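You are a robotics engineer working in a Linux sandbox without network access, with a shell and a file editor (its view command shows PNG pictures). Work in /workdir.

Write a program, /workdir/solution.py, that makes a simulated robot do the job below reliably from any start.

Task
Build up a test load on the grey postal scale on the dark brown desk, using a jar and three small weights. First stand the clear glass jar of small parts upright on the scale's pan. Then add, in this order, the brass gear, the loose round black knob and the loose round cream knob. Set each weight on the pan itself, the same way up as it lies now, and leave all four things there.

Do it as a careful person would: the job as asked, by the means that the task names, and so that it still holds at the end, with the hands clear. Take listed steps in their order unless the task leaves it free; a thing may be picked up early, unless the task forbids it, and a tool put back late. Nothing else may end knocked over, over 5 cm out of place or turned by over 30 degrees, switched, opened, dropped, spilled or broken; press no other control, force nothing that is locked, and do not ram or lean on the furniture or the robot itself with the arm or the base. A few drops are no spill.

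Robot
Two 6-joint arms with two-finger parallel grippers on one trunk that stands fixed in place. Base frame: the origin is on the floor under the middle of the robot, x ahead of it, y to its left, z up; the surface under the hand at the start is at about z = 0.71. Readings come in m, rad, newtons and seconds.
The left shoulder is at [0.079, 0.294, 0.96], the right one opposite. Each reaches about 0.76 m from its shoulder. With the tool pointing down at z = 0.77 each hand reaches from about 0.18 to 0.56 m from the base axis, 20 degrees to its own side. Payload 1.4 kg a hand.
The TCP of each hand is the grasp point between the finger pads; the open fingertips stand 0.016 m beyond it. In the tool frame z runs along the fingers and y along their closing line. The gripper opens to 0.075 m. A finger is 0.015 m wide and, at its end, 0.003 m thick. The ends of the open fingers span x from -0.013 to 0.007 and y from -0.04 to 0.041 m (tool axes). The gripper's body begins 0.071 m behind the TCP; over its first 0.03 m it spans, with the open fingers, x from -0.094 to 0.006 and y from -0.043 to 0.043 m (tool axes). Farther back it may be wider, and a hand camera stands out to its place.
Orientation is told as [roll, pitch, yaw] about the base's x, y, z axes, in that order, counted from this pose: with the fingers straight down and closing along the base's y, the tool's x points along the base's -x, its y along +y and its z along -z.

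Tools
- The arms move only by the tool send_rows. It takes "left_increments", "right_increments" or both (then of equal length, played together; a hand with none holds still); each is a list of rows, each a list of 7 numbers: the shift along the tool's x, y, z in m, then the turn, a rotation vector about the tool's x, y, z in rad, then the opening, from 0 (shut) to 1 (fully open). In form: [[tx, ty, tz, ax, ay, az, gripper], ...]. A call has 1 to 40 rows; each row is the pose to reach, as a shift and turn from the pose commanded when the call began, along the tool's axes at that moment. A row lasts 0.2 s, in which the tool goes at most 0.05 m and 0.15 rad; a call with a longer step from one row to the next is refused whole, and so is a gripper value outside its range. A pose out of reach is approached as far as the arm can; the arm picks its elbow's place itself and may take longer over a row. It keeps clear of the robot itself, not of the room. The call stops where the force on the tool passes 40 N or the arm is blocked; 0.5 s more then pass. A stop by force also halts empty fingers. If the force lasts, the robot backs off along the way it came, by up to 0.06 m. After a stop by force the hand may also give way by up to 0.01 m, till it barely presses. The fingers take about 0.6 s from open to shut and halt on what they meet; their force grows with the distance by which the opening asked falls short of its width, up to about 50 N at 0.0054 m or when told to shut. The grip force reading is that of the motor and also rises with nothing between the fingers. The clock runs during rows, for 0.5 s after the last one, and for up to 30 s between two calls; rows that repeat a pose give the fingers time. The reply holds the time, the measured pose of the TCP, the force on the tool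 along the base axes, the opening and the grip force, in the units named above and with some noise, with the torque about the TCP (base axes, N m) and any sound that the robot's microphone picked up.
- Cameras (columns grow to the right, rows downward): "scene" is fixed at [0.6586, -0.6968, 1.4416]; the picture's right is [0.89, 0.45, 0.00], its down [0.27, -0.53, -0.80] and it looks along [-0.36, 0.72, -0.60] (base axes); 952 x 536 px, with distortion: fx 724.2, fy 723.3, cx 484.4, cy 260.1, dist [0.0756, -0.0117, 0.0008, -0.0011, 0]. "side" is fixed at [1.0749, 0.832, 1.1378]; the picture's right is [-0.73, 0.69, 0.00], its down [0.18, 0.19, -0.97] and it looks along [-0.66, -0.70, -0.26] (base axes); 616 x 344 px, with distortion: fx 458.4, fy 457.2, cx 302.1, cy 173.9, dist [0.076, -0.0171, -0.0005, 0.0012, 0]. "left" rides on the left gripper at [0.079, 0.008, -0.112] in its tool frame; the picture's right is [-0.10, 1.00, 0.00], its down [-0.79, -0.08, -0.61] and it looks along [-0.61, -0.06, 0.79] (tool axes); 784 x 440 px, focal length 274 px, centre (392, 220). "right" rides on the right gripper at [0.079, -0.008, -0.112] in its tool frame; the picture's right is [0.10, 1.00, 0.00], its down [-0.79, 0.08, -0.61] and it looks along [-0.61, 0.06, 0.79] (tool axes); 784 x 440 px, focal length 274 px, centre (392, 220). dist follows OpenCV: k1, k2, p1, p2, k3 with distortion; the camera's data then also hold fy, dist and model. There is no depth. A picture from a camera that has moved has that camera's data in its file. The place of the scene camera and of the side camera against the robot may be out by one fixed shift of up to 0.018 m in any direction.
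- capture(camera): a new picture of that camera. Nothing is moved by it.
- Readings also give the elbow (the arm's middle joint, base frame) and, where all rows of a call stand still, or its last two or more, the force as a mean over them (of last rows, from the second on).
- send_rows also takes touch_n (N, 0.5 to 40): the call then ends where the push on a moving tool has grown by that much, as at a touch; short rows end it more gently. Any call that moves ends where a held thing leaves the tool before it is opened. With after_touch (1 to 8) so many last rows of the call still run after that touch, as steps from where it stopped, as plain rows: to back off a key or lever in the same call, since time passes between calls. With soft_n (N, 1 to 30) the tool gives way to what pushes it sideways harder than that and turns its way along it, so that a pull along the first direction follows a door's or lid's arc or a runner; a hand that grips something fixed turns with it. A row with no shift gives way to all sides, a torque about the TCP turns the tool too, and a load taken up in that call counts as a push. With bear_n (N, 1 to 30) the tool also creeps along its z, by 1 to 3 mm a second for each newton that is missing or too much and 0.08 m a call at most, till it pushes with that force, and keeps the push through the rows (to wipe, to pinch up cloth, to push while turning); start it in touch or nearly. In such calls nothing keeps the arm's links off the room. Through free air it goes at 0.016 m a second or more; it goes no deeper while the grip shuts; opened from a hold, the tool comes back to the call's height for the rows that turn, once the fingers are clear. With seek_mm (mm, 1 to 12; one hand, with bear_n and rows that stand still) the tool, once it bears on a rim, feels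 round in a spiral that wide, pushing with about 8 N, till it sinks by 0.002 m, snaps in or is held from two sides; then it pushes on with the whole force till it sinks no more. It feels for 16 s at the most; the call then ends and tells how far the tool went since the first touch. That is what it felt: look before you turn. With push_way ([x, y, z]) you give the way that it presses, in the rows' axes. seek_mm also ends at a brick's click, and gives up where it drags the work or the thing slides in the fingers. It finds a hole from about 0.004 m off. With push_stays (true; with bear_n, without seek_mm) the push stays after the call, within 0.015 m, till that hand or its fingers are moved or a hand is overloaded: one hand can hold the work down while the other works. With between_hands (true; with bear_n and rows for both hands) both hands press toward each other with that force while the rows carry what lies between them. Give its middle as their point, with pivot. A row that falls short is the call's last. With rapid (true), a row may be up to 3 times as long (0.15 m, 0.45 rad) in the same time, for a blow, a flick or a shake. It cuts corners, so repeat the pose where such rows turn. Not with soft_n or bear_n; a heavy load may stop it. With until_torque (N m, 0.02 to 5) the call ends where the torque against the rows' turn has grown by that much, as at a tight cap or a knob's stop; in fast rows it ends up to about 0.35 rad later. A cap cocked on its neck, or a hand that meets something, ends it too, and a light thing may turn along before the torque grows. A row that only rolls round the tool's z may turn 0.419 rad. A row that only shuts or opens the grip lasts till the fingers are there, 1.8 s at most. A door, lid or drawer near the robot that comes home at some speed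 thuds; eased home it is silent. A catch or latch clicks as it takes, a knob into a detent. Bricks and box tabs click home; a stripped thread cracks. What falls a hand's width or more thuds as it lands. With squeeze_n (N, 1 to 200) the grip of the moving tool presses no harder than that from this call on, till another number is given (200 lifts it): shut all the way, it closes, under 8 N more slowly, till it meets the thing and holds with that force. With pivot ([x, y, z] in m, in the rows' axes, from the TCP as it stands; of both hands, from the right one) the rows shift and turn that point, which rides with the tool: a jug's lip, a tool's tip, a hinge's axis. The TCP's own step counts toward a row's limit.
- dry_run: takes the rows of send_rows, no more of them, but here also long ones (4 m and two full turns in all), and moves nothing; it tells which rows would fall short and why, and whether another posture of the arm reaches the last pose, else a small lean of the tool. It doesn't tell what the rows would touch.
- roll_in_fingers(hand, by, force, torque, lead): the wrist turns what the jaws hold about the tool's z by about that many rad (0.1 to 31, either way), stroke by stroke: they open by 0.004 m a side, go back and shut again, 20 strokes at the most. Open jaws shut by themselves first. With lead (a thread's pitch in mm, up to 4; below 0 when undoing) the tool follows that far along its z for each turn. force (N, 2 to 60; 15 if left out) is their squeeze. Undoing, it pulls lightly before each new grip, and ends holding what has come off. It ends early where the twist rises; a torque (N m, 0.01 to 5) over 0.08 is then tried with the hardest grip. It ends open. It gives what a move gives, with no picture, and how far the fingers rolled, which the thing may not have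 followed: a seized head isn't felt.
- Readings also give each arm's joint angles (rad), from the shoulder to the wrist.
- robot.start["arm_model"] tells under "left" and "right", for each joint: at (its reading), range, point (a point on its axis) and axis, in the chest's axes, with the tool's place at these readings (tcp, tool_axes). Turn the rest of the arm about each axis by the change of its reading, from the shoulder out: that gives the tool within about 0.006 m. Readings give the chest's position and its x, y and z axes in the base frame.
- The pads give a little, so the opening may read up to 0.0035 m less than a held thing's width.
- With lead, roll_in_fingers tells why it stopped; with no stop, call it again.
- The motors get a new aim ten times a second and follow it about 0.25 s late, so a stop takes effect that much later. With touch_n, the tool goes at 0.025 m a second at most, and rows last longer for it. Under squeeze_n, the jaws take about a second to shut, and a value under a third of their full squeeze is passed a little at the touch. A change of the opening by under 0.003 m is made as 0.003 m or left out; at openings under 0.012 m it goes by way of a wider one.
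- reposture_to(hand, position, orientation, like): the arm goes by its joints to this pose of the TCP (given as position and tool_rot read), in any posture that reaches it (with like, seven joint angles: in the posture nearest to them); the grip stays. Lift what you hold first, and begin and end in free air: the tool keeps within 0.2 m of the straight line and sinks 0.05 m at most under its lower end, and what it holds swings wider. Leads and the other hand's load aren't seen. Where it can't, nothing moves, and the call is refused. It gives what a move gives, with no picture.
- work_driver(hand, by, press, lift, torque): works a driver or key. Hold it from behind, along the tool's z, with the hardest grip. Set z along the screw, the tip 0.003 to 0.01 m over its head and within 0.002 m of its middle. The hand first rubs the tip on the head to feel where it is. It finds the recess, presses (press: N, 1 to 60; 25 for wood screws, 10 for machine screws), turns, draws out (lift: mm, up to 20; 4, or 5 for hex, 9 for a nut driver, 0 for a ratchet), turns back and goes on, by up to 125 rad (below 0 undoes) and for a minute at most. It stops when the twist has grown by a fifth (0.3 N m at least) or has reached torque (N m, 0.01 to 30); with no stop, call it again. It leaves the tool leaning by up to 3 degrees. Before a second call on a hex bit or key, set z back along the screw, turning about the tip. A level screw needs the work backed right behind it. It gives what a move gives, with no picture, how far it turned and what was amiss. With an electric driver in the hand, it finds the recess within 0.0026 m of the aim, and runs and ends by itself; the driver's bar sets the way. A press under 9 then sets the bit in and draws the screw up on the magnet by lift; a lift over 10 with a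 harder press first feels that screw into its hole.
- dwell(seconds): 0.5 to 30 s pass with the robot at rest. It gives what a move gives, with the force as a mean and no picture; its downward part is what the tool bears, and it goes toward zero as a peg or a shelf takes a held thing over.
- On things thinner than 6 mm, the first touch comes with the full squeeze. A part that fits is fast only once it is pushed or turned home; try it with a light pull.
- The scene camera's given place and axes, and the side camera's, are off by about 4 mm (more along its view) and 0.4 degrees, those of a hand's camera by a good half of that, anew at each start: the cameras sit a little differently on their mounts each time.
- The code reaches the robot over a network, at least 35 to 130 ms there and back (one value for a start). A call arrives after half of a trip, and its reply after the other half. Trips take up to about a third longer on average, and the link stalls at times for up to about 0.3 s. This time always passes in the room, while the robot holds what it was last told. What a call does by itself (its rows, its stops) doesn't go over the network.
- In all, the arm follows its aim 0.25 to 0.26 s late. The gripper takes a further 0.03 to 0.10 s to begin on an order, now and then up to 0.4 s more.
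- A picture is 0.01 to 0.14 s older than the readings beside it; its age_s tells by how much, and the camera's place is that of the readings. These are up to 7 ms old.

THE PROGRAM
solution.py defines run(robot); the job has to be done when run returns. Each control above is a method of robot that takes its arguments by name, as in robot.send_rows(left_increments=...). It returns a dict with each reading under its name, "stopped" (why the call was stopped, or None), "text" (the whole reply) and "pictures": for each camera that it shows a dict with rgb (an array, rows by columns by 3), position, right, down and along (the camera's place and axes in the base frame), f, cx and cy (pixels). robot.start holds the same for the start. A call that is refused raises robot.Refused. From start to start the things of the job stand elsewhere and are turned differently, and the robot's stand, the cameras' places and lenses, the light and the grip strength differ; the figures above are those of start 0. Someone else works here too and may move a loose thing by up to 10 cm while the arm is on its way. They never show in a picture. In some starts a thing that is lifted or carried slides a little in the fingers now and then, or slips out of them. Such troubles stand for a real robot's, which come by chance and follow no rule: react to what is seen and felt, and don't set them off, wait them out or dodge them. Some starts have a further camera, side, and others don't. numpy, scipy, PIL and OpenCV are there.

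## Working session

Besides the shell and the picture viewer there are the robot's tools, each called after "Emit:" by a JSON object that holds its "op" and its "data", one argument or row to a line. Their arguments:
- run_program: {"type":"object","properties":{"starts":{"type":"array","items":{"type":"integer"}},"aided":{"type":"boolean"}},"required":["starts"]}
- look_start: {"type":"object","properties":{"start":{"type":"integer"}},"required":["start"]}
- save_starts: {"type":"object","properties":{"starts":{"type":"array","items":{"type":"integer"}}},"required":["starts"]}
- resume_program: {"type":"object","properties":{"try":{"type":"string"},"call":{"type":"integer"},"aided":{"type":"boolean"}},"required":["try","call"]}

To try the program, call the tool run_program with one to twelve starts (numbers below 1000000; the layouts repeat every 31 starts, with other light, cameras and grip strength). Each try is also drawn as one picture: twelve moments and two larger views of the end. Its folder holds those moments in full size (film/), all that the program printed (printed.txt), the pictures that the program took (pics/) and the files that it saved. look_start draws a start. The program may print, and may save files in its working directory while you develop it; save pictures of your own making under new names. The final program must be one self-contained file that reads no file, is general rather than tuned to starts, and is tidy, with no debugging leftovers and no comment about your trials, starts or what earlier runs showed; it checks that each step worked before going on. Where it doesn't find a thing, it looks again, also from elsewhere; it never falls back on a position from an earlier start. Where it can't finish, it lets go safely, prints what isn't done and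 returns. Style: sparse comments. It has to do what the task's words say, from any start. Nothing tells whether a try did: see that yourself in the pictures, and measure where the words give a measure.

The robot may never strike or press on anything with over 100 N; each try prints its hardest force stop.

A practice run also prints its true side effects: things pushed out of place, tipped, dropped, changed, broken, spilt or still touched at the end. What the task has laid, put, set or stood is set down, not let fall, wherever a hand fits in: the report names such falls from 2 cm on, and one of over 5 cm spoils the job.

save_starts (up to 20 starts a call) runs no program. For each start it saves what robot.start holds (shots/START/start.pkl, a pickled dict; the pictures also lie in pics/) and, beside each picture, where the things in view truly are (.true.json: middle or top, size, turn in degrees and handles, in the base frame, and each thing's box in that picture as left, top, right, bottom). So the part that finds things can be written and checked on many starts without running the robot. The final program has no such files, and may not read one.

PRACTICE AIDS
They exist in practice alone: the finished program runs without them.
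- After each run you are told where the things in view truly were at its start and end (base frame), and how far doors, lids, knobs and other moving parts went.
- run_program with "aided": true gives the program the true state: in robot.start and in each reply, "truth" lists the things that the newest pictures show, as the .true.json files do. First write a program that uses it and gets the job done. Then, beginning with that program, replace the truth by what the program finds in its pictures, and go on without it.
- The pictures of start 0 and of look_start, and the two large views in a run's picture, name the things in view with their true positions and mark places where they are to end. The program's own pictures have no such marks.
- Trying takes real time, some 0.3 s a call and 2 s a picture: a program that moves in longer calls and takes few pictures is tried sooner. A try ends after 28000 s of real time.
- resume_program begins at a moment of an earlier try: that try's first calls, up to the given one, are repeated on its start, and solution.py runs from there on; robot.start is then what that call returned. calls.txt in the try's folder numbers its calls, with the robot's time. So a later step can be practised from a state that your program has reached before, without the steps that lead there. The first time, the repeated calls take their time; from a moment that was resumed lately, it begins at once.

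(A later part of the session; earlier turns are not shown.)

Emit:
{"op": "run_program", "data": {
  "starts": [31,32,33,34,35,37,38,40,41,42,46,47],
  "aided": true
}}

```text
start 31: the program ran to its end; ended at 165 s after 150 calls; force stops 0; side effects: none; picture: runs/012_start31/film.png
truly, at the start (base frame, m): parts jar middle [0.522, -0.062, 0.76], turned 162.0 degrees; postal scale pan top [0.53, 0.122, 0.751], turned 0.0 degrees; brass gear middle [0.379, 0.118, 0.719], turned 26.0 degrees; spare knob middle [0.346, 0.195, 0.721], turned 71.0 degrees; spare knob middle [0.329, -0.087, 0.721], turned -105.0 degrees; postal scale middle [0.53, 0.1, 0.73], turned 0.0 degrees; wire spool middle [0.55, -0.223, 0.735], turned 0.0 degrees; desk left writing slide middle [0.534, 0.05, 0.661], slid to 0.0 (shut 0.0, open 0.3)
truly, at the end (base frame, m): parts jar middle [0.578, 0.087, 0.801], turned 170.0 degrees; postal scale pan top [0.53, 0.122, 0.751], turned 0.0 degrees; brass gear middle [0.544, 0.166, 0.76], turned 4.0 degrees; spare knob middle [0.478, 0.156, 0.762], turned 72.0 degrees; spare knob middle [0.472, 0.08, 0.762], turned -42.0 degrees; gooseneck lamp power switch middle [0.314, 0.724, 0.961], turned to -0.0 degrees (shut 0.0, open 18.0); book middle [0.05, 0.5, 0.671], turned 3.0 degrees; wire spool middle [0.55, -0.223, 0.735], turned 0.0 degrees; gooseneck lamp middle [0.253, 0.77, 1.122], turned 0.0 degrees; book middle [0.05, 0.5, 0.647], turned 0.0 degrees
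truly, parts that move: desk left writing slide slides from 0 (shut) to 300 (open) mm: 0 at the start, 0 to 0 on the way, 0 at the end; gooseneck lamp power switch turns from 0 (shut) to 18 (open) degrees: -0 at the start, -0 to -0 on the way, -0 at the end; desk left top drawer slides from 0 (shut) to 380 (open) mm: 0 at the start, 0 to 0 on the way, 0 at the end; desk left file drawer slides from 0 (shut) to 400 (open) mm: 0 at the start, 0 to 0 on the way, 0 at the end
Setback: the jar is no longer where it was.
The jar, the gear and both knobs stand on the pan.

start 32: the program ran to its end; ended at 148 s after 141 calls; force stops 0; side effects: none; picture: runs/012_start32/film.png
truly, at the start (base frame, m): parts jar middle [0.34, -0.269, 0.76], turned 93.0 degrees; postal scale pan top [0.462, -0.015, 0.751], turned 0.0 degrees; brass gear middle [0.434, 0.133, 0.719], turned 89.0 degrees; spare knob middle [0.304, -0.025, 0.721], turned -8.0 degrees; spare knob middle [0.328, -0.133, 0.721], turned 119.0 degrees; postal scale middle [0.462, -0.037, 0.73], turned 0.0 degrees; wire spool middle [0.482, -0.36, 0.735], turned 0.0 degrees; desk left top drawer middle [0.504, 0.0, 0.557], slid to 0.0 (shut 0.0, open 0.38); bottle of varnish middle [0.76, -0.19, 0.917], turned -90.0 degrees; bottle of cement middle [0.76, 0.04, 0.912], turned -90.0 degrees
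truly, at the end (base frame, m): parts jar middle [0.504, -0.048, 0.801], turned 106.0 degrees; postal scale pan top [0.462, -0.015, 0.751], turned 0.0 degrees; brass gear middle [0.477, 0.024, 0.76], turned 44.0 degrees; spare knob middle [0.408, 0.031, 0.762], turned 8.0 degrees; spare knob middle [0.413, -0.058, 0.762], turned 107.0 degrees; wire spool middle [0.482, -0.36, 0.735], turned 0.0 degrees
truly, parts that move: desk left top drawer slides from 0 (shut) to 380 (open) mm: 0 at the start, 0 to 0 on the way, 0 at the end; desk left writing slide slides from 0 (shut) to 300 (open) mm: 0 at the start, 0 to 0 on the way, 0 at the end; desk left file drawer slides from 0 (shut) to 400 (open) mm: 0 at the start, 0 to 0 on the way, 0 at the end; gooseneck lamp power switch turns from 0 (shut) to 18 (open) degrees: -0 at the start, -0 to -0 on the way, -0 at the end; desk speaker volume knob turns from 0 (shut) to 180 (open) degrees: 0 at the start, 0 to 0 on the way, 0 at the end
The jar, the gear and both knobs stand on the pan.

start 33: the program ran to its end; ended at 152 s after 142 calls; force stops 0; side effects: none; picture: runs/012_start33/film.png
truly, at the start (base frame, m): parts jar middle [0.394, -0.556, 0.76], turned 41.0 degrees; postal scale pan top [0.53, -0.233, 0.751], turned 0.0 degrees; brass gear middle [0.399, -0.011, 0.719], turned -14.0 degrees; spare knob middle [0.375, -0.121, 0.721], turned 23.0 degrees; spare knob middle [0.376, -0.459, 0.721], turned -137.0 degrees; postal scale middle [0.53, -0.255, 0.73], turned 0.0 degrees; desk left writing slide middle [0.534, -0.05, 0.661], slid to 0.0 (shut 0.0, open 0.3); desk left top drawer middle [0.504, -0.05, 0.557], slid to 0.0 (shut 0.0, open 0.38)
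truly, at the end (base frame, m): parts jar middle [0.576, -0.264, 0.801], turned 82.0 degrees; postal scale pan top [0.53, -0.233, 0.751], turned 0.0 degrees; brass gear middle [0.547, -0.194, 0.76], turned -78.0 degrees; spare knob middle [0.478, -0.187, 0.762], turned 25.0 degrees; spare knob middle [0.48, -0.276, 0.762], turned -107.0 degrees; desk microphone middle [0.05, 0.67, 1.086], turned 30.0 degrees; book middle [0.05, 0.4, 0.671], turned 3.0 degrees; desk speaker middle [0.19, 0.73, 1.03], turned -20.0 degrees; stiff coiled cable middle [0.26, 0.7, 0.825], turned 140.0 degrees; postal scale middle [0.53, -0.255, 0.73], turned 0.0 degrees; stiff coiled cable middle [0.26, 0.7, 0.803], turned 70.0 degrees; book middle [0.05, 0.4, 0.647], turned 0.0 degrees; stiff coiled cable middle [0.26, 0.7, 0.781], turned 0.0 degrees
truly, parts that move: desk left writing slide slides from 0 (shut) to 300 (open) mm: 0 at the start, 0 to 0 on the way, 0 at the end; desk left top drawer slides from 0 (shut) to 380 (open) mm: 0 at the start, 0 to 0 on the way, 0 at the end; desk lamp power switch turns from 0 (shut) to 18 (open) degrees: -0 at the start, -0 to -0 on the way, -0 at the end; gooseneck lamp power switch turns from 0 (shut) to 18 (open) degrees: -0 at the start, -0 to -0 on the way, -0 at the end; desk speaker volume knob turns from 0 (shut) to 180 (open) degrees: 0 at the start, 0 to 0 on the way, 0 at the end; desk left file drawer slides from 0 (shut) to 400 (open) mm: 0 at the start, 0 to 0 on the way, 0 at the end
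The jar, the gear and both knobs stand on the pan.

start 34: the program ran to its end; ended at 166 s after 143 calls; force stops 0; side effects: none; picture: runs/012_start34/film.png
truly, at the start (base frame, m): parts jar middle [0.465, -0.212, 0.76], turned -178.0 degrees; postal scale pan top [0.48, -0.018, 0.751], turned 0.0 degrees; brass gear middle [0.43, 0.131, 0.719], turned -72.0 degrees; spare knob middle [0.295, 0.076, 0.721], turned -99.0 degrees; spare knob middle [0.335, -0.003, 0.721], turned 126.0 degrees; postal scale middle [0.48, -0.04, 0.73], turned 0.0 degrees; wire spool middle [0.5, -0.363, 0.735], turned 0.0 degrees; tin of flux middle [0.71, -0.125, 0.9], turned -90.0 degrees; oil pen middle [0.715, -0.19, 0.942], turned -90.0 degrees; bottle of varnish middle [0.71, -0.24, 0.917], turned -90.0 degrees; bottle of ink middle [0.715, -0.055, 0.935], turned -90.0 degrees; bottle of cement middle [0.71, -0.01, 0.912], turned -90.0 degrees; desk left top drawer middle [0.454, -0.05, 0.557], slid to 0.0 (shut 0.0, open 0.38)
truly, at the end (base frame, m): parts jar middle [0.519, -0.052, 0.801], turned -163.0 degrees; postal scale pan top [0.48, -0.018, 0.751], turned 0.0 degrees; brass gear middle [0.493, 0.021, 0.76], turned -114.0 degrees; spare knob middle [0.428, 0.03, 0.762], turned -77.0 degrees; spare knob middle [0.431, -0.061, 0.762], turned 112.0 degrees; gooseneck lamp middle [0.203, 0.67, 1.122], turned 0.0 degrees; wire spool middle [0.5, -0.363, 0.735], turned 0.0 degrees; stiff coiled cable middle [0.21, 0.7, 0.825], turned 140.0 degrees; desk microphone middle [0.0, 0.67, 1.086], turned 30.0 degrees; stiff coiled cable middle [0.21, 0.7, 0.803], turned 70.0 degrees; stiff coiled cable middle [0.21, 0.7, 0.781], turned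 0.0 degrees; book middle [0.0, 0.4, 0.671], turned 3.0 degrees; book middle [0.0, 0.4, 0.647], turned 0.0 degrees
truly, parts that move: desk left top drawer slides from 0 (shut) to 380 (open) mm: 0 at the start, 0 to 0 on the way, 0 at the end; desk left writing slide slides from 0 (shut) to 300 (open) mm: 0 at the start, 0 to 0 on the way, 0 at the end; desk left file drawer slides from 0 (shut) to 400 (open) mm: 0 at the start, 0 to 0 on the way, 0 at the end; gooseneck lamp power switch turns from 0 (shut) to 18 (open) degrees: -0 at the start, -0 to -0 on the way, -0 at the end; desk speaker volume knob turns from 0 (shut) to 180 (open) degrees: 0 at the start, 0 to 0 on the way, 0 at the end
The jar, the gear and both knobs stand on the pan.

start 35: the program ran to its end; ended at 653 s after 482 calls; force stops 0; side effects: jar tipped; picture: runs/012_start35/film.png
truly, at the start (base frame, m): parts jar middle [0.547, -0.184, 0.76], turned 130.0 degrees; postal scale pan top [0.53, 0.009, 0.751], turned 0.0 degrees; brass gear middle [0.305, 0.119, 0.719], turned 173.0 degrees; spare knob middle [0.375, 0.062, 0.721], turned -116.0 degrees; spare knob middle [0.343, -0.178, 0.721], turned -177.0 degrees; postal scale middle [0.53, -0.013, 0.73], turned 0.0 degrees; wire spool middle [0.55, -0.336, 0.735], turned 0.0 degrees
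truly, at the end (base frame, m): parts jar middle [0.26, -0.313, 0.73], turned -157.0 degrees; postal scale pan top [0.53, 0.009, 0.751], turned 0.0 degrees; brass gear middle [0.305, 0.119, 0.719], turned 173.0 degrees; spare knob middle [0.375, 0.062, 0.721], turned -116.0 degrees; spare knob middle [0.343, -0.178, 0.721], turned -177.0 degrees; gooseneck lamp power switch middle [0.314, 0.624, 0.961], turned to -0.0 degrees (shut 0.0, open 18.0); gooseneck lamp middle [0.253, 0.67, 1.122], turned 0.0 degrees; desk speaker volume knob middle [0.17, 0.675, 0.962], turned to 0.0 degrees (shut 0.0, open 180.0); desk microphone middle [0.05, 0.67, 1.086], turned 30.0 degrees; book middle [0.05, 0.4, 0.671], turned 3.0 degrees; desk speaker middle [0.19, 0.73, 1.03], turned -20.0 degrees; stiff coiled cable middle [0.26, 0.7, 0.825], turned 140.0 degrees; wire spool middle [0.55, -0.336, 0.735], turned 0.0 degrees; stiff coiled cable middle [0.26, 0.7, 0.803], turned 70.0 degrees; book middle [0.05, 0.4, 0.647], turned 0.0 degrees; stiff coiled cable middle [0.26, 0.7, 0.781], turned 0.0 degrees
truly, parts that move: gooseneck lamp power switch turns from 0 (shut) to 18 (open) degrees: -0 at the start, -0 to -0 on the way, -0 at the end; desk left writing slide slides from 0 (shut) to 300 (open) mm: 0 at the start, 0 to 0 on the way, 0 at the end; desk speaker volume knob turns from 0 (shut) to 180 (open) degrees: 0 at the start, 0 to 0 on the way, 0 at the end; desk left top drawer slides from 0 (shut) to 380 (open) mm: 0 at the start, 0 to 0 on the way, 0 at the end
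Setback: the jar is not in the fingers.
Setback: the jar could not be found.
Setback: the jar could not be found.
Setback: the jar could not be found.
Setback: the jar could not be found.
Setback: the jar could not be found.
Setback: the jar could not be found.
Setback: the jar could not be found.
Setback: the jar could not be found.
Setback: the jar could not be found.
Setback: the jar could not be found.
Setback: the jar could not be found.
Setback: the jar could not be found.
Setback: the jar could not be found.
Setback: the jar could not be found.
Setback: the jar could not be found.
Not done, or not seen on the pan: jar, gear, black knob, cream knob.

start 37: the program ran to its end; ended at 172 s after 150 calls; force stops 0; side effects: none; picture: runs/012_start37/film.png
truly, at the start (base frame, m): parts jar middle [0.395, -0.287, 0.76], turned -63.0 degrees; postal scale pan top [0.53, -0.031, 0.751], turned 0.0 degrees; brass gear middle [0.528, 0.11, 0.719], turned 82.0 degrees; spare knob middle [0.376, -0.01, 0.721], turned 117.0 degrees; spare knob middle [0.298, -0.194, 0.721], turned -99.0 degrees; postal scale middle [0.53, -0.053, 0.73], turned 0.0 degrees; wire spool middle [0.55, -0.376, 0.735], turned 0.0 degrees; bottle of varnish middle [0.76, -0.24, 0.917], turned -90.0 degrees; oil pen middle [0.765, -0.19, 0.942], turned -90.0 degrees; tin of flux middle [0.76, -0.125, 0.9], turned -90.0 degrees
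truly, at the end (base frame, m): parts jar middle [0.573, -0.063, 0.801], turned -40.0 degrees; postal scale pan top [0.53, -0.031, 0.751], turned 0.0 degrees; brass gear middle [0.543, 0.009, 0.76], turned 42.0 degrees; spare knob middle [0.477, 0.015, 0.762], turned 113.0 degrees; spare knob middle [0.482, -0.063, 0.762], turned -137.0 degrees; gooseneck lamp power switch middle [0.314, 0.624, 0.961], turned to -0.0 degrees (shut 0.0, open 18.0); gooseneck lamp middle [0.253, 0.67, 1.122], turned 0.0 degrees; desk speaker volume knob middle [0.17, 0.675, 0.962], turned to 0.0 degrees (shut 0.0, open 180.0); desk microphone middle [0.05, 0.67, 1.086], turned 30.0 degrees; book middle [0.05, 0.4, 0.671], turned 3.0 degrees; desk speaker middle [0.19, 0.73, 1.03], turned -20.0 degrees; stiff coiled cable middle [0.26, 0.7, 0.825], turned 140.0 degrees; wire spool middle [0.55, -0.376, 0.735], turned 0.0 degrees; stiff coiled cable middle [0.26, 0.7, 0.803], turned 70.0 degrees; book middle [0.05, 0.4, 0.647], turned 0.0 degrees; stiff coiled cable middle [0.26, 0.7, 0.781], turned 0.0 degrees
truly, parts that move: gooseneck lamp power switch turns from 0 (shut) to 18 (open) degrees: -0 at the start, -0 to -0 on the way, -0 at the end; desk left writing slide slides from 0 (shut) to 300 (open) mm: 0 at the start, 0 to 0 on the way, 0 at the end; desk left top drawer slides from 0 (shut) to 380 (open) mm: 0 at the start, 0 to 0 on the way, 0 at the end; desk left file drawer slides from 0 (shut) to 400 (open) mm: 0 at the start, 0 to 0 on the way, 0 at the end; desk speaker volume knob turns from 0 (shut) to 180 (open) degrees: 0 at the start, 0 to 0 on the way, 0 at the end
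Setback: the gear has moved.
The jar, the gear and both knobs stand on the pan.

start 38: the program ran to its end; ended at 152 s after 145 calls; force stops 0; side effects: none; picture: runs/012_start38/film.png
truly, at the start (base frame, m): parts jar middle [0.519, -0.353, 0.76], turned -133.0 degrees; postal scale pan top [0.48, -0.16, 0.751], turned 0.0 degrees; brass gear middle [0.305, -0.077, 0.719], turned -60.0 degrees; spare knob middle [0.32, -0.138, 0.721], turned -3.0 degrees; spare knob middle [0.333, -0.196, 0.721], turned 40.0 degrees; wire spool middle [0.5, -0.505, 0.735], turned 0.0 degrees; postal scale middle [0.48, -0.182, 0.73], turned 0.0 degrees; felt pen middle [0.72, -0.41, 0.966], turned 180.0 degrees; pen cup middle [0.745, -0.41, 0.925], turned 0.0 degrees; felt pen middle [0.745, -0.434, 0.966], turned -90.0 degrees; felt pen middle [0.745, -0.386, 0.966], turned 90.0 degrees; bottle of varnish middle [0.71, -0.24, 0.917], turned -90.0 degrees; desk left top drawer middle [0.454, -0.05, 0.557], slid to 0.0 (shut 0.0, open 0.38); oil pen middle [0.715, -0.19, 0.942], turned -90.0 degrees; bottle of cement middle [0.71, -0.01, 0.912], turned -90.0 degrees; bottle of ink middle [0.715, -0.055, 0.935], turned -90.0 degrees
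truly, at the end (base frame, m): parts jar middle [0.528, -0.193, 0.801], turned -113.0 degrees; postal scale pan top [0.48, -0.16, 0.751], turned 0.0 degrees; brass gear middle [0.495, -0.123, 0.76], turned -33.0 degrees; spare knob middle [0.432, -0.116, 0.762], turned 9.0 degrees; spare knob middle [0.432, -0.203, 0.762], turned 20.0 degrees; gooseneck lamp middle [0.203, 0.67, 1.122], turned 0.0 degrees; postal scale middle [0.48, -0.183, 0.73], turned 0.0 degrees; desk speaker middle [0.14, 0.73, 1.03], turned -20.0 degrees; wire spool middle [0.5, -0.505, 0.735], turned 0.0 degrees; desk microphone middle [0.0, 0.67, 1.086], turned 30.0 degrees; book middle [0.0, 0.4, 0.671], turned 3.0 degrees; book middle [0.0, 0.4, 0.647], turned 0.0 degrees
truly, parts that move: desk left top drawer slides from 0 (shut) to 380 (open) mm: 0 at the start, 0 to 0 on the way, 0 at the end; desk left writing slide slides from 0 (shut) to 300 (open) mm: 0 at the start, 0 to 0 on the way, 0 at the end; gooseneck lamp power switch turns from 0 (shut) to 18 (open) degrees: -0 at the start, -0 to -0 on the way, -0 at the end
The jar, the gear and both knobs stand on the pan.

start 40: the program ran to its end; ended at 161 s after 150 calls; force stops 0; side effects: none; picture: runs/012_start40/film.png
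truly, at the start (base frame, m): parts jar middle [0.348, -0.343, 0.76], turned 128.0 degrees; postal scale pan top [0.53, -0.08, 0.751], turned 0.0 degrees; brass gear middle [0.368, 0.011, 0.719], turned -40.0 degrees; spare knob middle [0.318, -0.062, 0.721], turned -122.0 degrees; spare knob middle [0.396, -0.073, 0.721], turned 165.0 degrees; postal scale middle [0.53, -0.102, 0.73], turned 0.0 degrees; desk left writing slide middle [0.534, 0.0, 0.661], slid to 0.0 (shut 0.0, open 0.3); wire spool middle [0.55, -0.425, 0.735], turned 0.0 degrees
truly, at the end (base frame, m): parts jar middle [0.575, -0.112, 0.801], turned 171.0 degrees; postal scale pan top [0.53, -0.08, 0.751], turned 0.0 degrees; brass gear middle [0.542, -0.038, 0.76], turned -46.0 degrees; spare knob middle [0.479, -0.033, 0.762], turned -132.0 degrees; spare knob middle [0.48, -0.112, 0.762], turned 170.0 degrees; wire spool middle [0.55, -0.425, 0.735], turned 0.0 degrees
truly, parts that move: desk left writing slide slides from 0 (shut) to 300 (open) mm: 0 at the start, 0 to 0 on the way, 0 at the end; desk left top drawer slides from 0 (shut) to 380 (open) mm: 0 at the start, 0 to 0 on the way, 0 at the end; desk left file drawer slides from 0 (shut) to 400 (open) mm: 0 at the start, 0 to 0 on the way, 0 at the end
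The jar, the gear and both knobs stand on the pan.

start 41: the program ran to its end; ended at 160 s after 151 calls; force stops 0; side effects: none; picture: runs/012_start41/film.png
truly, at the start (base frame, m): parts jar middle [0.504, -0.213, 0.76], turned 120.0 degrees; postal scale pan top [0.442, -0.015, 0.751], turned 0.0 degrees; brass gear middle [0.43, 0.147, 0.719], turned -170.0 degrees; spare knob middle [0.293, -0.058, 0.721], turned 51.0 degrees; spare knob middle [0.251, -0.222, 0.721], turned -34.0 degrees; postal scale middle [0.442, -0.037, 0.73], turned 0.0 degrees; wire spool middle [0.462, -0.36, 0.735], turned 0.0 degrees; bottle of varnish middle [0.71, -0.19, 0.917], turned -90.0 degrees; oil pen middle [0.715, -0.14, 0.942], turned -90.0 degrees; felt pen middle [0.72, -0.36, 0.966], turned 180.0 degrees; felt pen middle [0.745, -0.336, 0.966], turned 90.0 degrees; tin of flux middle [0.71, -0.075, 0.9], turned -90.0 degrees
truly, at the end (base frame, m): parts jar middle [0.487, -0.046, 0.801], turned 139.0 degrees; postal scale pan top [0.442, -0.015, 0.751], turned 0.0 degrees; brass gear middle [0.456, 0.025, 0.76], turned 143.0 degrees; spare knob middle [0.389, 0.03, 0.762], turned 69.0 degrees; spare knob middle [0.39, -0.057, 0.762], turned -89.0 degrees; gooseneck lamp power switch middle [0.264, 0.674, 0.961], turned to -0.0 degrees (shut 0.0, open 18.0); wire spool middle [0.462, -0.36, 0.735], turned 0.0 degrees; gooseneck lamp middle [0.203, 0.72, 1.122], turned 0.0 degrees; desk speaker volume knob middle [0.12, 0.725, 0.962], turned to 0.0 degrees (shut 0.0, open 180.0); book middle [0.0, 0.45, 0.671], turned 3.0 degrees; stiff coiled cable middle [0.21, 0.75, 0.825], turned 140.0 degrees; desk microphone middle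 [0.0, 0.72, 1.086], turned 30.0 degrees; book middle [0.0, 0.45, 0.647], turned 0.0 degrees; desk speaker middle [0.14, 0.78, 1.03], turned -20.0 degrees; stiff coiled cable middle [0.21, 0.75, 0.803], turned 70.0 degrees; postal scale middle [0.442, -0.037, 0.73], turned 0.0 degrees
truly, parts that move: desk left writing slide slides from 0 (shut) to 300 (open) mm: 0 at the start, 0 to 0 on the way, 0 at the end; gooseneck lamp power switch turns from 0 (shut) to 18 (open) degrees: -0 at the start, -0 to -0 on the way, -0 at the end; desk speaker volume knob turns from 0 (shut) to 180 (open) degrees: 0 at the start, 0 to 0 on the way, 0 at the end; desk left top drawer slides from 0 (shut) to 380 (open) mm: 0 at the start, 0 to 0 on the way, 0 at the end; desk left file drawer slides from 0 (shut) to 400 (open) mm: 0 at the start, 0 to 0 on the way, 0 at the end
Setback: the cream knob has moved.
The jar, the gear and both knobs stand on the pan.

start 42: the program ran to its end; ended at 151 s after 141 calls; force stops 0; side effects: none; picture: runs/012_start42/film.png
truly, at the start (base frame, m): parts jar middle [0.386, -0.224, 0.76], turned -99.0 degrees; postal scale pan top [0.508, -0.015, 0.751], turned 0.0 degrees; brass gear middle [0.351, 0.161, 0.719], turned -113.0 degrees; spare knob middle [0.334, -0.019, 0.721], turned 71.0 degrees; spare knob middle [0.299, -0.252, 0.721], turned -139.0 degrees; postal scale middle [0.508, -0.037, 0.73], turned 0.0 degrees; wire spool middle [0.528, -0.36, 0.735], turned 0.0 degrees; bottle of varnish middle [0.71, -0.19, 0.917], turned -90.0 degrees; bottle of cement middle [0.71, 0.04, 0.912], turned -90.0 degrees; felt pen middle [0.72, -0.36, 0.966], turned 180.0 degrees; bottle of ink middle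 [0.715, -0.005, 0.935], turned -90.0 degrees; pen cup middle [0.745, -0.36, 0.925], turned 0.0 degrees; desk left top drawer middle [0.454, 0.0, 0.557], slid to 0.0 (shut 0.0, open 0.38); felt pen middle [0.745, -0.384, 0.966], turned -90.0 degrees
truly, at the end (base frame, m): parts jar middle [0.551, -0.047, 0.801], turned -85.0 degrees; postal scale pan top [0.508, -0.015, 0.751], turned 0.0 degrees; brass gear middle [0.521, 0.021, 0.76], turned -139.0 degrees; spare knob middle [0.457, 0.031, 0.762], turned 86.0 degrees; spare knob middle [0.458, -0.057, 0.762], turned -179.0 degrees; wire spool middle [0.528, -0.36, 0.735], turned 0.0 degrees; stiff coiled cable middle [0.21, 0.75, 0.825], turned 140.0 degrees; stiff coiled cable middle [0.21, 0.75, 0.803], turned 70.0 degrees
truly, parts that move: desk left top drawer slides from 0 (shut) to 380 (open) mm: 0 at the start, 0 to 0 on the way, 0 at the end; desk left writing slide slides from 0 (shut) to 300 (open) mm: 0 at the start, 0 to 0 on the way, 0 at the end; gooseneck lamp power switch turns from 0 (shut) to 18 (open) degrees: -0 at the start, -0 to -0 on the way, -0 at the end; desk speaker volume knob turns from 0 (shut) to 180 (open) degrees: 0 at the start, 0 to 0 on the way, 0 at the end
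The jar, the gear and both knobs stand on the pan.

start 46: the program ran to its end; ended at 151 s after 138 calls; force stops 0; side effects: none; picture: runs/012_start46/film.png
truly, at the start (base frame, m): parts jar middle [0.479, -0.49, 0.76], turned 98.0 degrees; postal scale pan top [0.53, -0.182, 0.751], turned 0.0 degrees; brass gear middle [0.471, 0.015, 0.719], turned -101.0 degrees; spare knob middle [0.377, -0.119, 0.721], turned -115.0 degrees; spare knob middle [0.394, -0.208, 0.721], turned 114.0 degrees; desk left writing slide middle [0.534, 0.0, 0.661], slid to 0.0 (shut 0.0, open 0.3); postal scale middle [0.53, -0.204, 0.73], turned 0.0 degrees; wire spool middle [0.55, -0.527, 0.735], turned 0.0 degrees; seat cloth middle [0.074, -0.639, 0.554], its own corners [[0.23, -0.798, 0.554], [0.231, -0.496, 0.554], [-0.072, -0.487, 0.554], [-0.074, -0.789, 0.554]], 100% lying open; desk left top drawer middle [0.504, 0.0, 0.557], slid to 0.0 (shut 0.0, open 0.38); office chair seat middle [-0.185, -0.6, 0.744], turned to -0.0 degrees (shut 0.0, open 360.0)
truly, at the end (base frame, m): parts jar middle [0.578, -0.215, 0.801], turned 131.0 degrees; postal scale pan top [0.53, -0.182, 0.751], turned 0.0 degrees; brass gear middle [0.545, -0.143, 0.76], turned -123.0 degrees; spare knob middle [0.478, -0.148, 0.762], turned -108.0 degrees; spare knob middle [0.48, -0.226, 0.762], turned 123.0 degrees; book middle [0.05, 0.45, 0.671], turned 3.0 degrees; book middle [0.05, 0.45, 0.647], turned 0.0 degrees; postal scale middle [0.53, -0.204, 0.73], turned 0.0 degrees; wire spool middle [0.55, -0.527, 0.735], turned 0.0 degrees
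truly, parts that move: desk left writing slide slides from 0 (shut) to 300 (open) mm: 0 at the start, 0 to 0 on the way, 0 at the end; desk left top drawer slides from 0 (shut) to 380 (open) mm: 0 at the start, 0 to 0 on the way, 0 at the end; office chair seat turns from 0 (shut) to 360 (open) degrees: -0 at the start, -0 to -0 on the way, -0 at the end; desk lamp power switch turns from 0 (shut) to 18 (open) degrees: -0 at the start, -0 to -0 on the way, -0 at the end; desk left file drawer slides from 0 (shut) to 400 (open) mm: 0 at the start, 0 to 0 on the way, 0 at the end
The jar, the gear and both knobs stand on the pan.

start 47: the program ran to its end; ended at 150 s after 141 calls; force stops 0; side effects: none; picture: runs/012_start47/film.png
truly, at the start (base frame, m): parts jar middle [0.425, -0.209, 0.76], turned -92.0 degrees; postal scale pan top [0.466, 0.035, 0.751], turned 0.0 degrees; brass gear middle [0.306, 0.144, 0.719], turned -75.0 degrees; spare knob middle [0.322, 0.075, 0.721], turned -107.0 degrees; spare knob middle [0.327, -0.028, 0.721], turned -76.0 degrees; postal scale middle [0.466, 0.013, 0.73], turned 0.0 degrees; wire spool middle [0.486, -0.31, 0.735], turned 0.0 degrees; desk left writing slide middle [0.534, 0.05, 0.661], slid to 0.0 (shut 0.0, open 0.3)
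truly, at the end (base frame, m): parts jar middle [0.51, 0.004, 0.801], turned -73.0 degrees; postal scale pan top [0.466, 0.035, 0.751], turned 0.0 degrees; brass gear middle [0.482, 0.072, 0.76], turned -77.0 degrees; spare knob middle [0.413, 0.07, 0.762], turned -100.0 degrees; spare knob middle [0.417, -0.006, 0.762], turned -82.0 degrees; wire spool middle [0.486, -0.31, 0.735], turned 0.0 degrees; gooseneck lamp power switch middle [0.314, 0.724, 0.961], turned to -0.0 degrees (shut 0.0, open 18.0); book middle [0.05, 0.5, 0.671], turned 3.0 degrees; book middle [0.05, 0.5, 0.647], turned 0.0 degrees; gooseneck lamp middle [0.253, 0.77, 1.122], turned 0.0 degrees
truly, parts that move: desk left writing slide slides from 0 (shut) to 300 (open) mm: 0 at the start, 0 to 0 on the way, 0 at the end; gooseneck lamp power switch turns from 0 (shut) to 18 (open) degrees: -0 at the start, -0 to -0 on the way, -0 at the end; desk left top drawer slides from 0 (shut) to 380 (open) mm: 0 at the start, 0 to 0 on the way, 0 at the end; desk left file drawer slides from 0 (shut) to 400 (open) mm: 0 at the start, 0 to 0 on the way, 0 at the end; desk speaker volume knob turns from 0 (shut) to 180 (open) degrees: 0 at the start, 0 to 0 on the way, 0 at the end
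The jar, the gear and both knobs stand on the pan.
```

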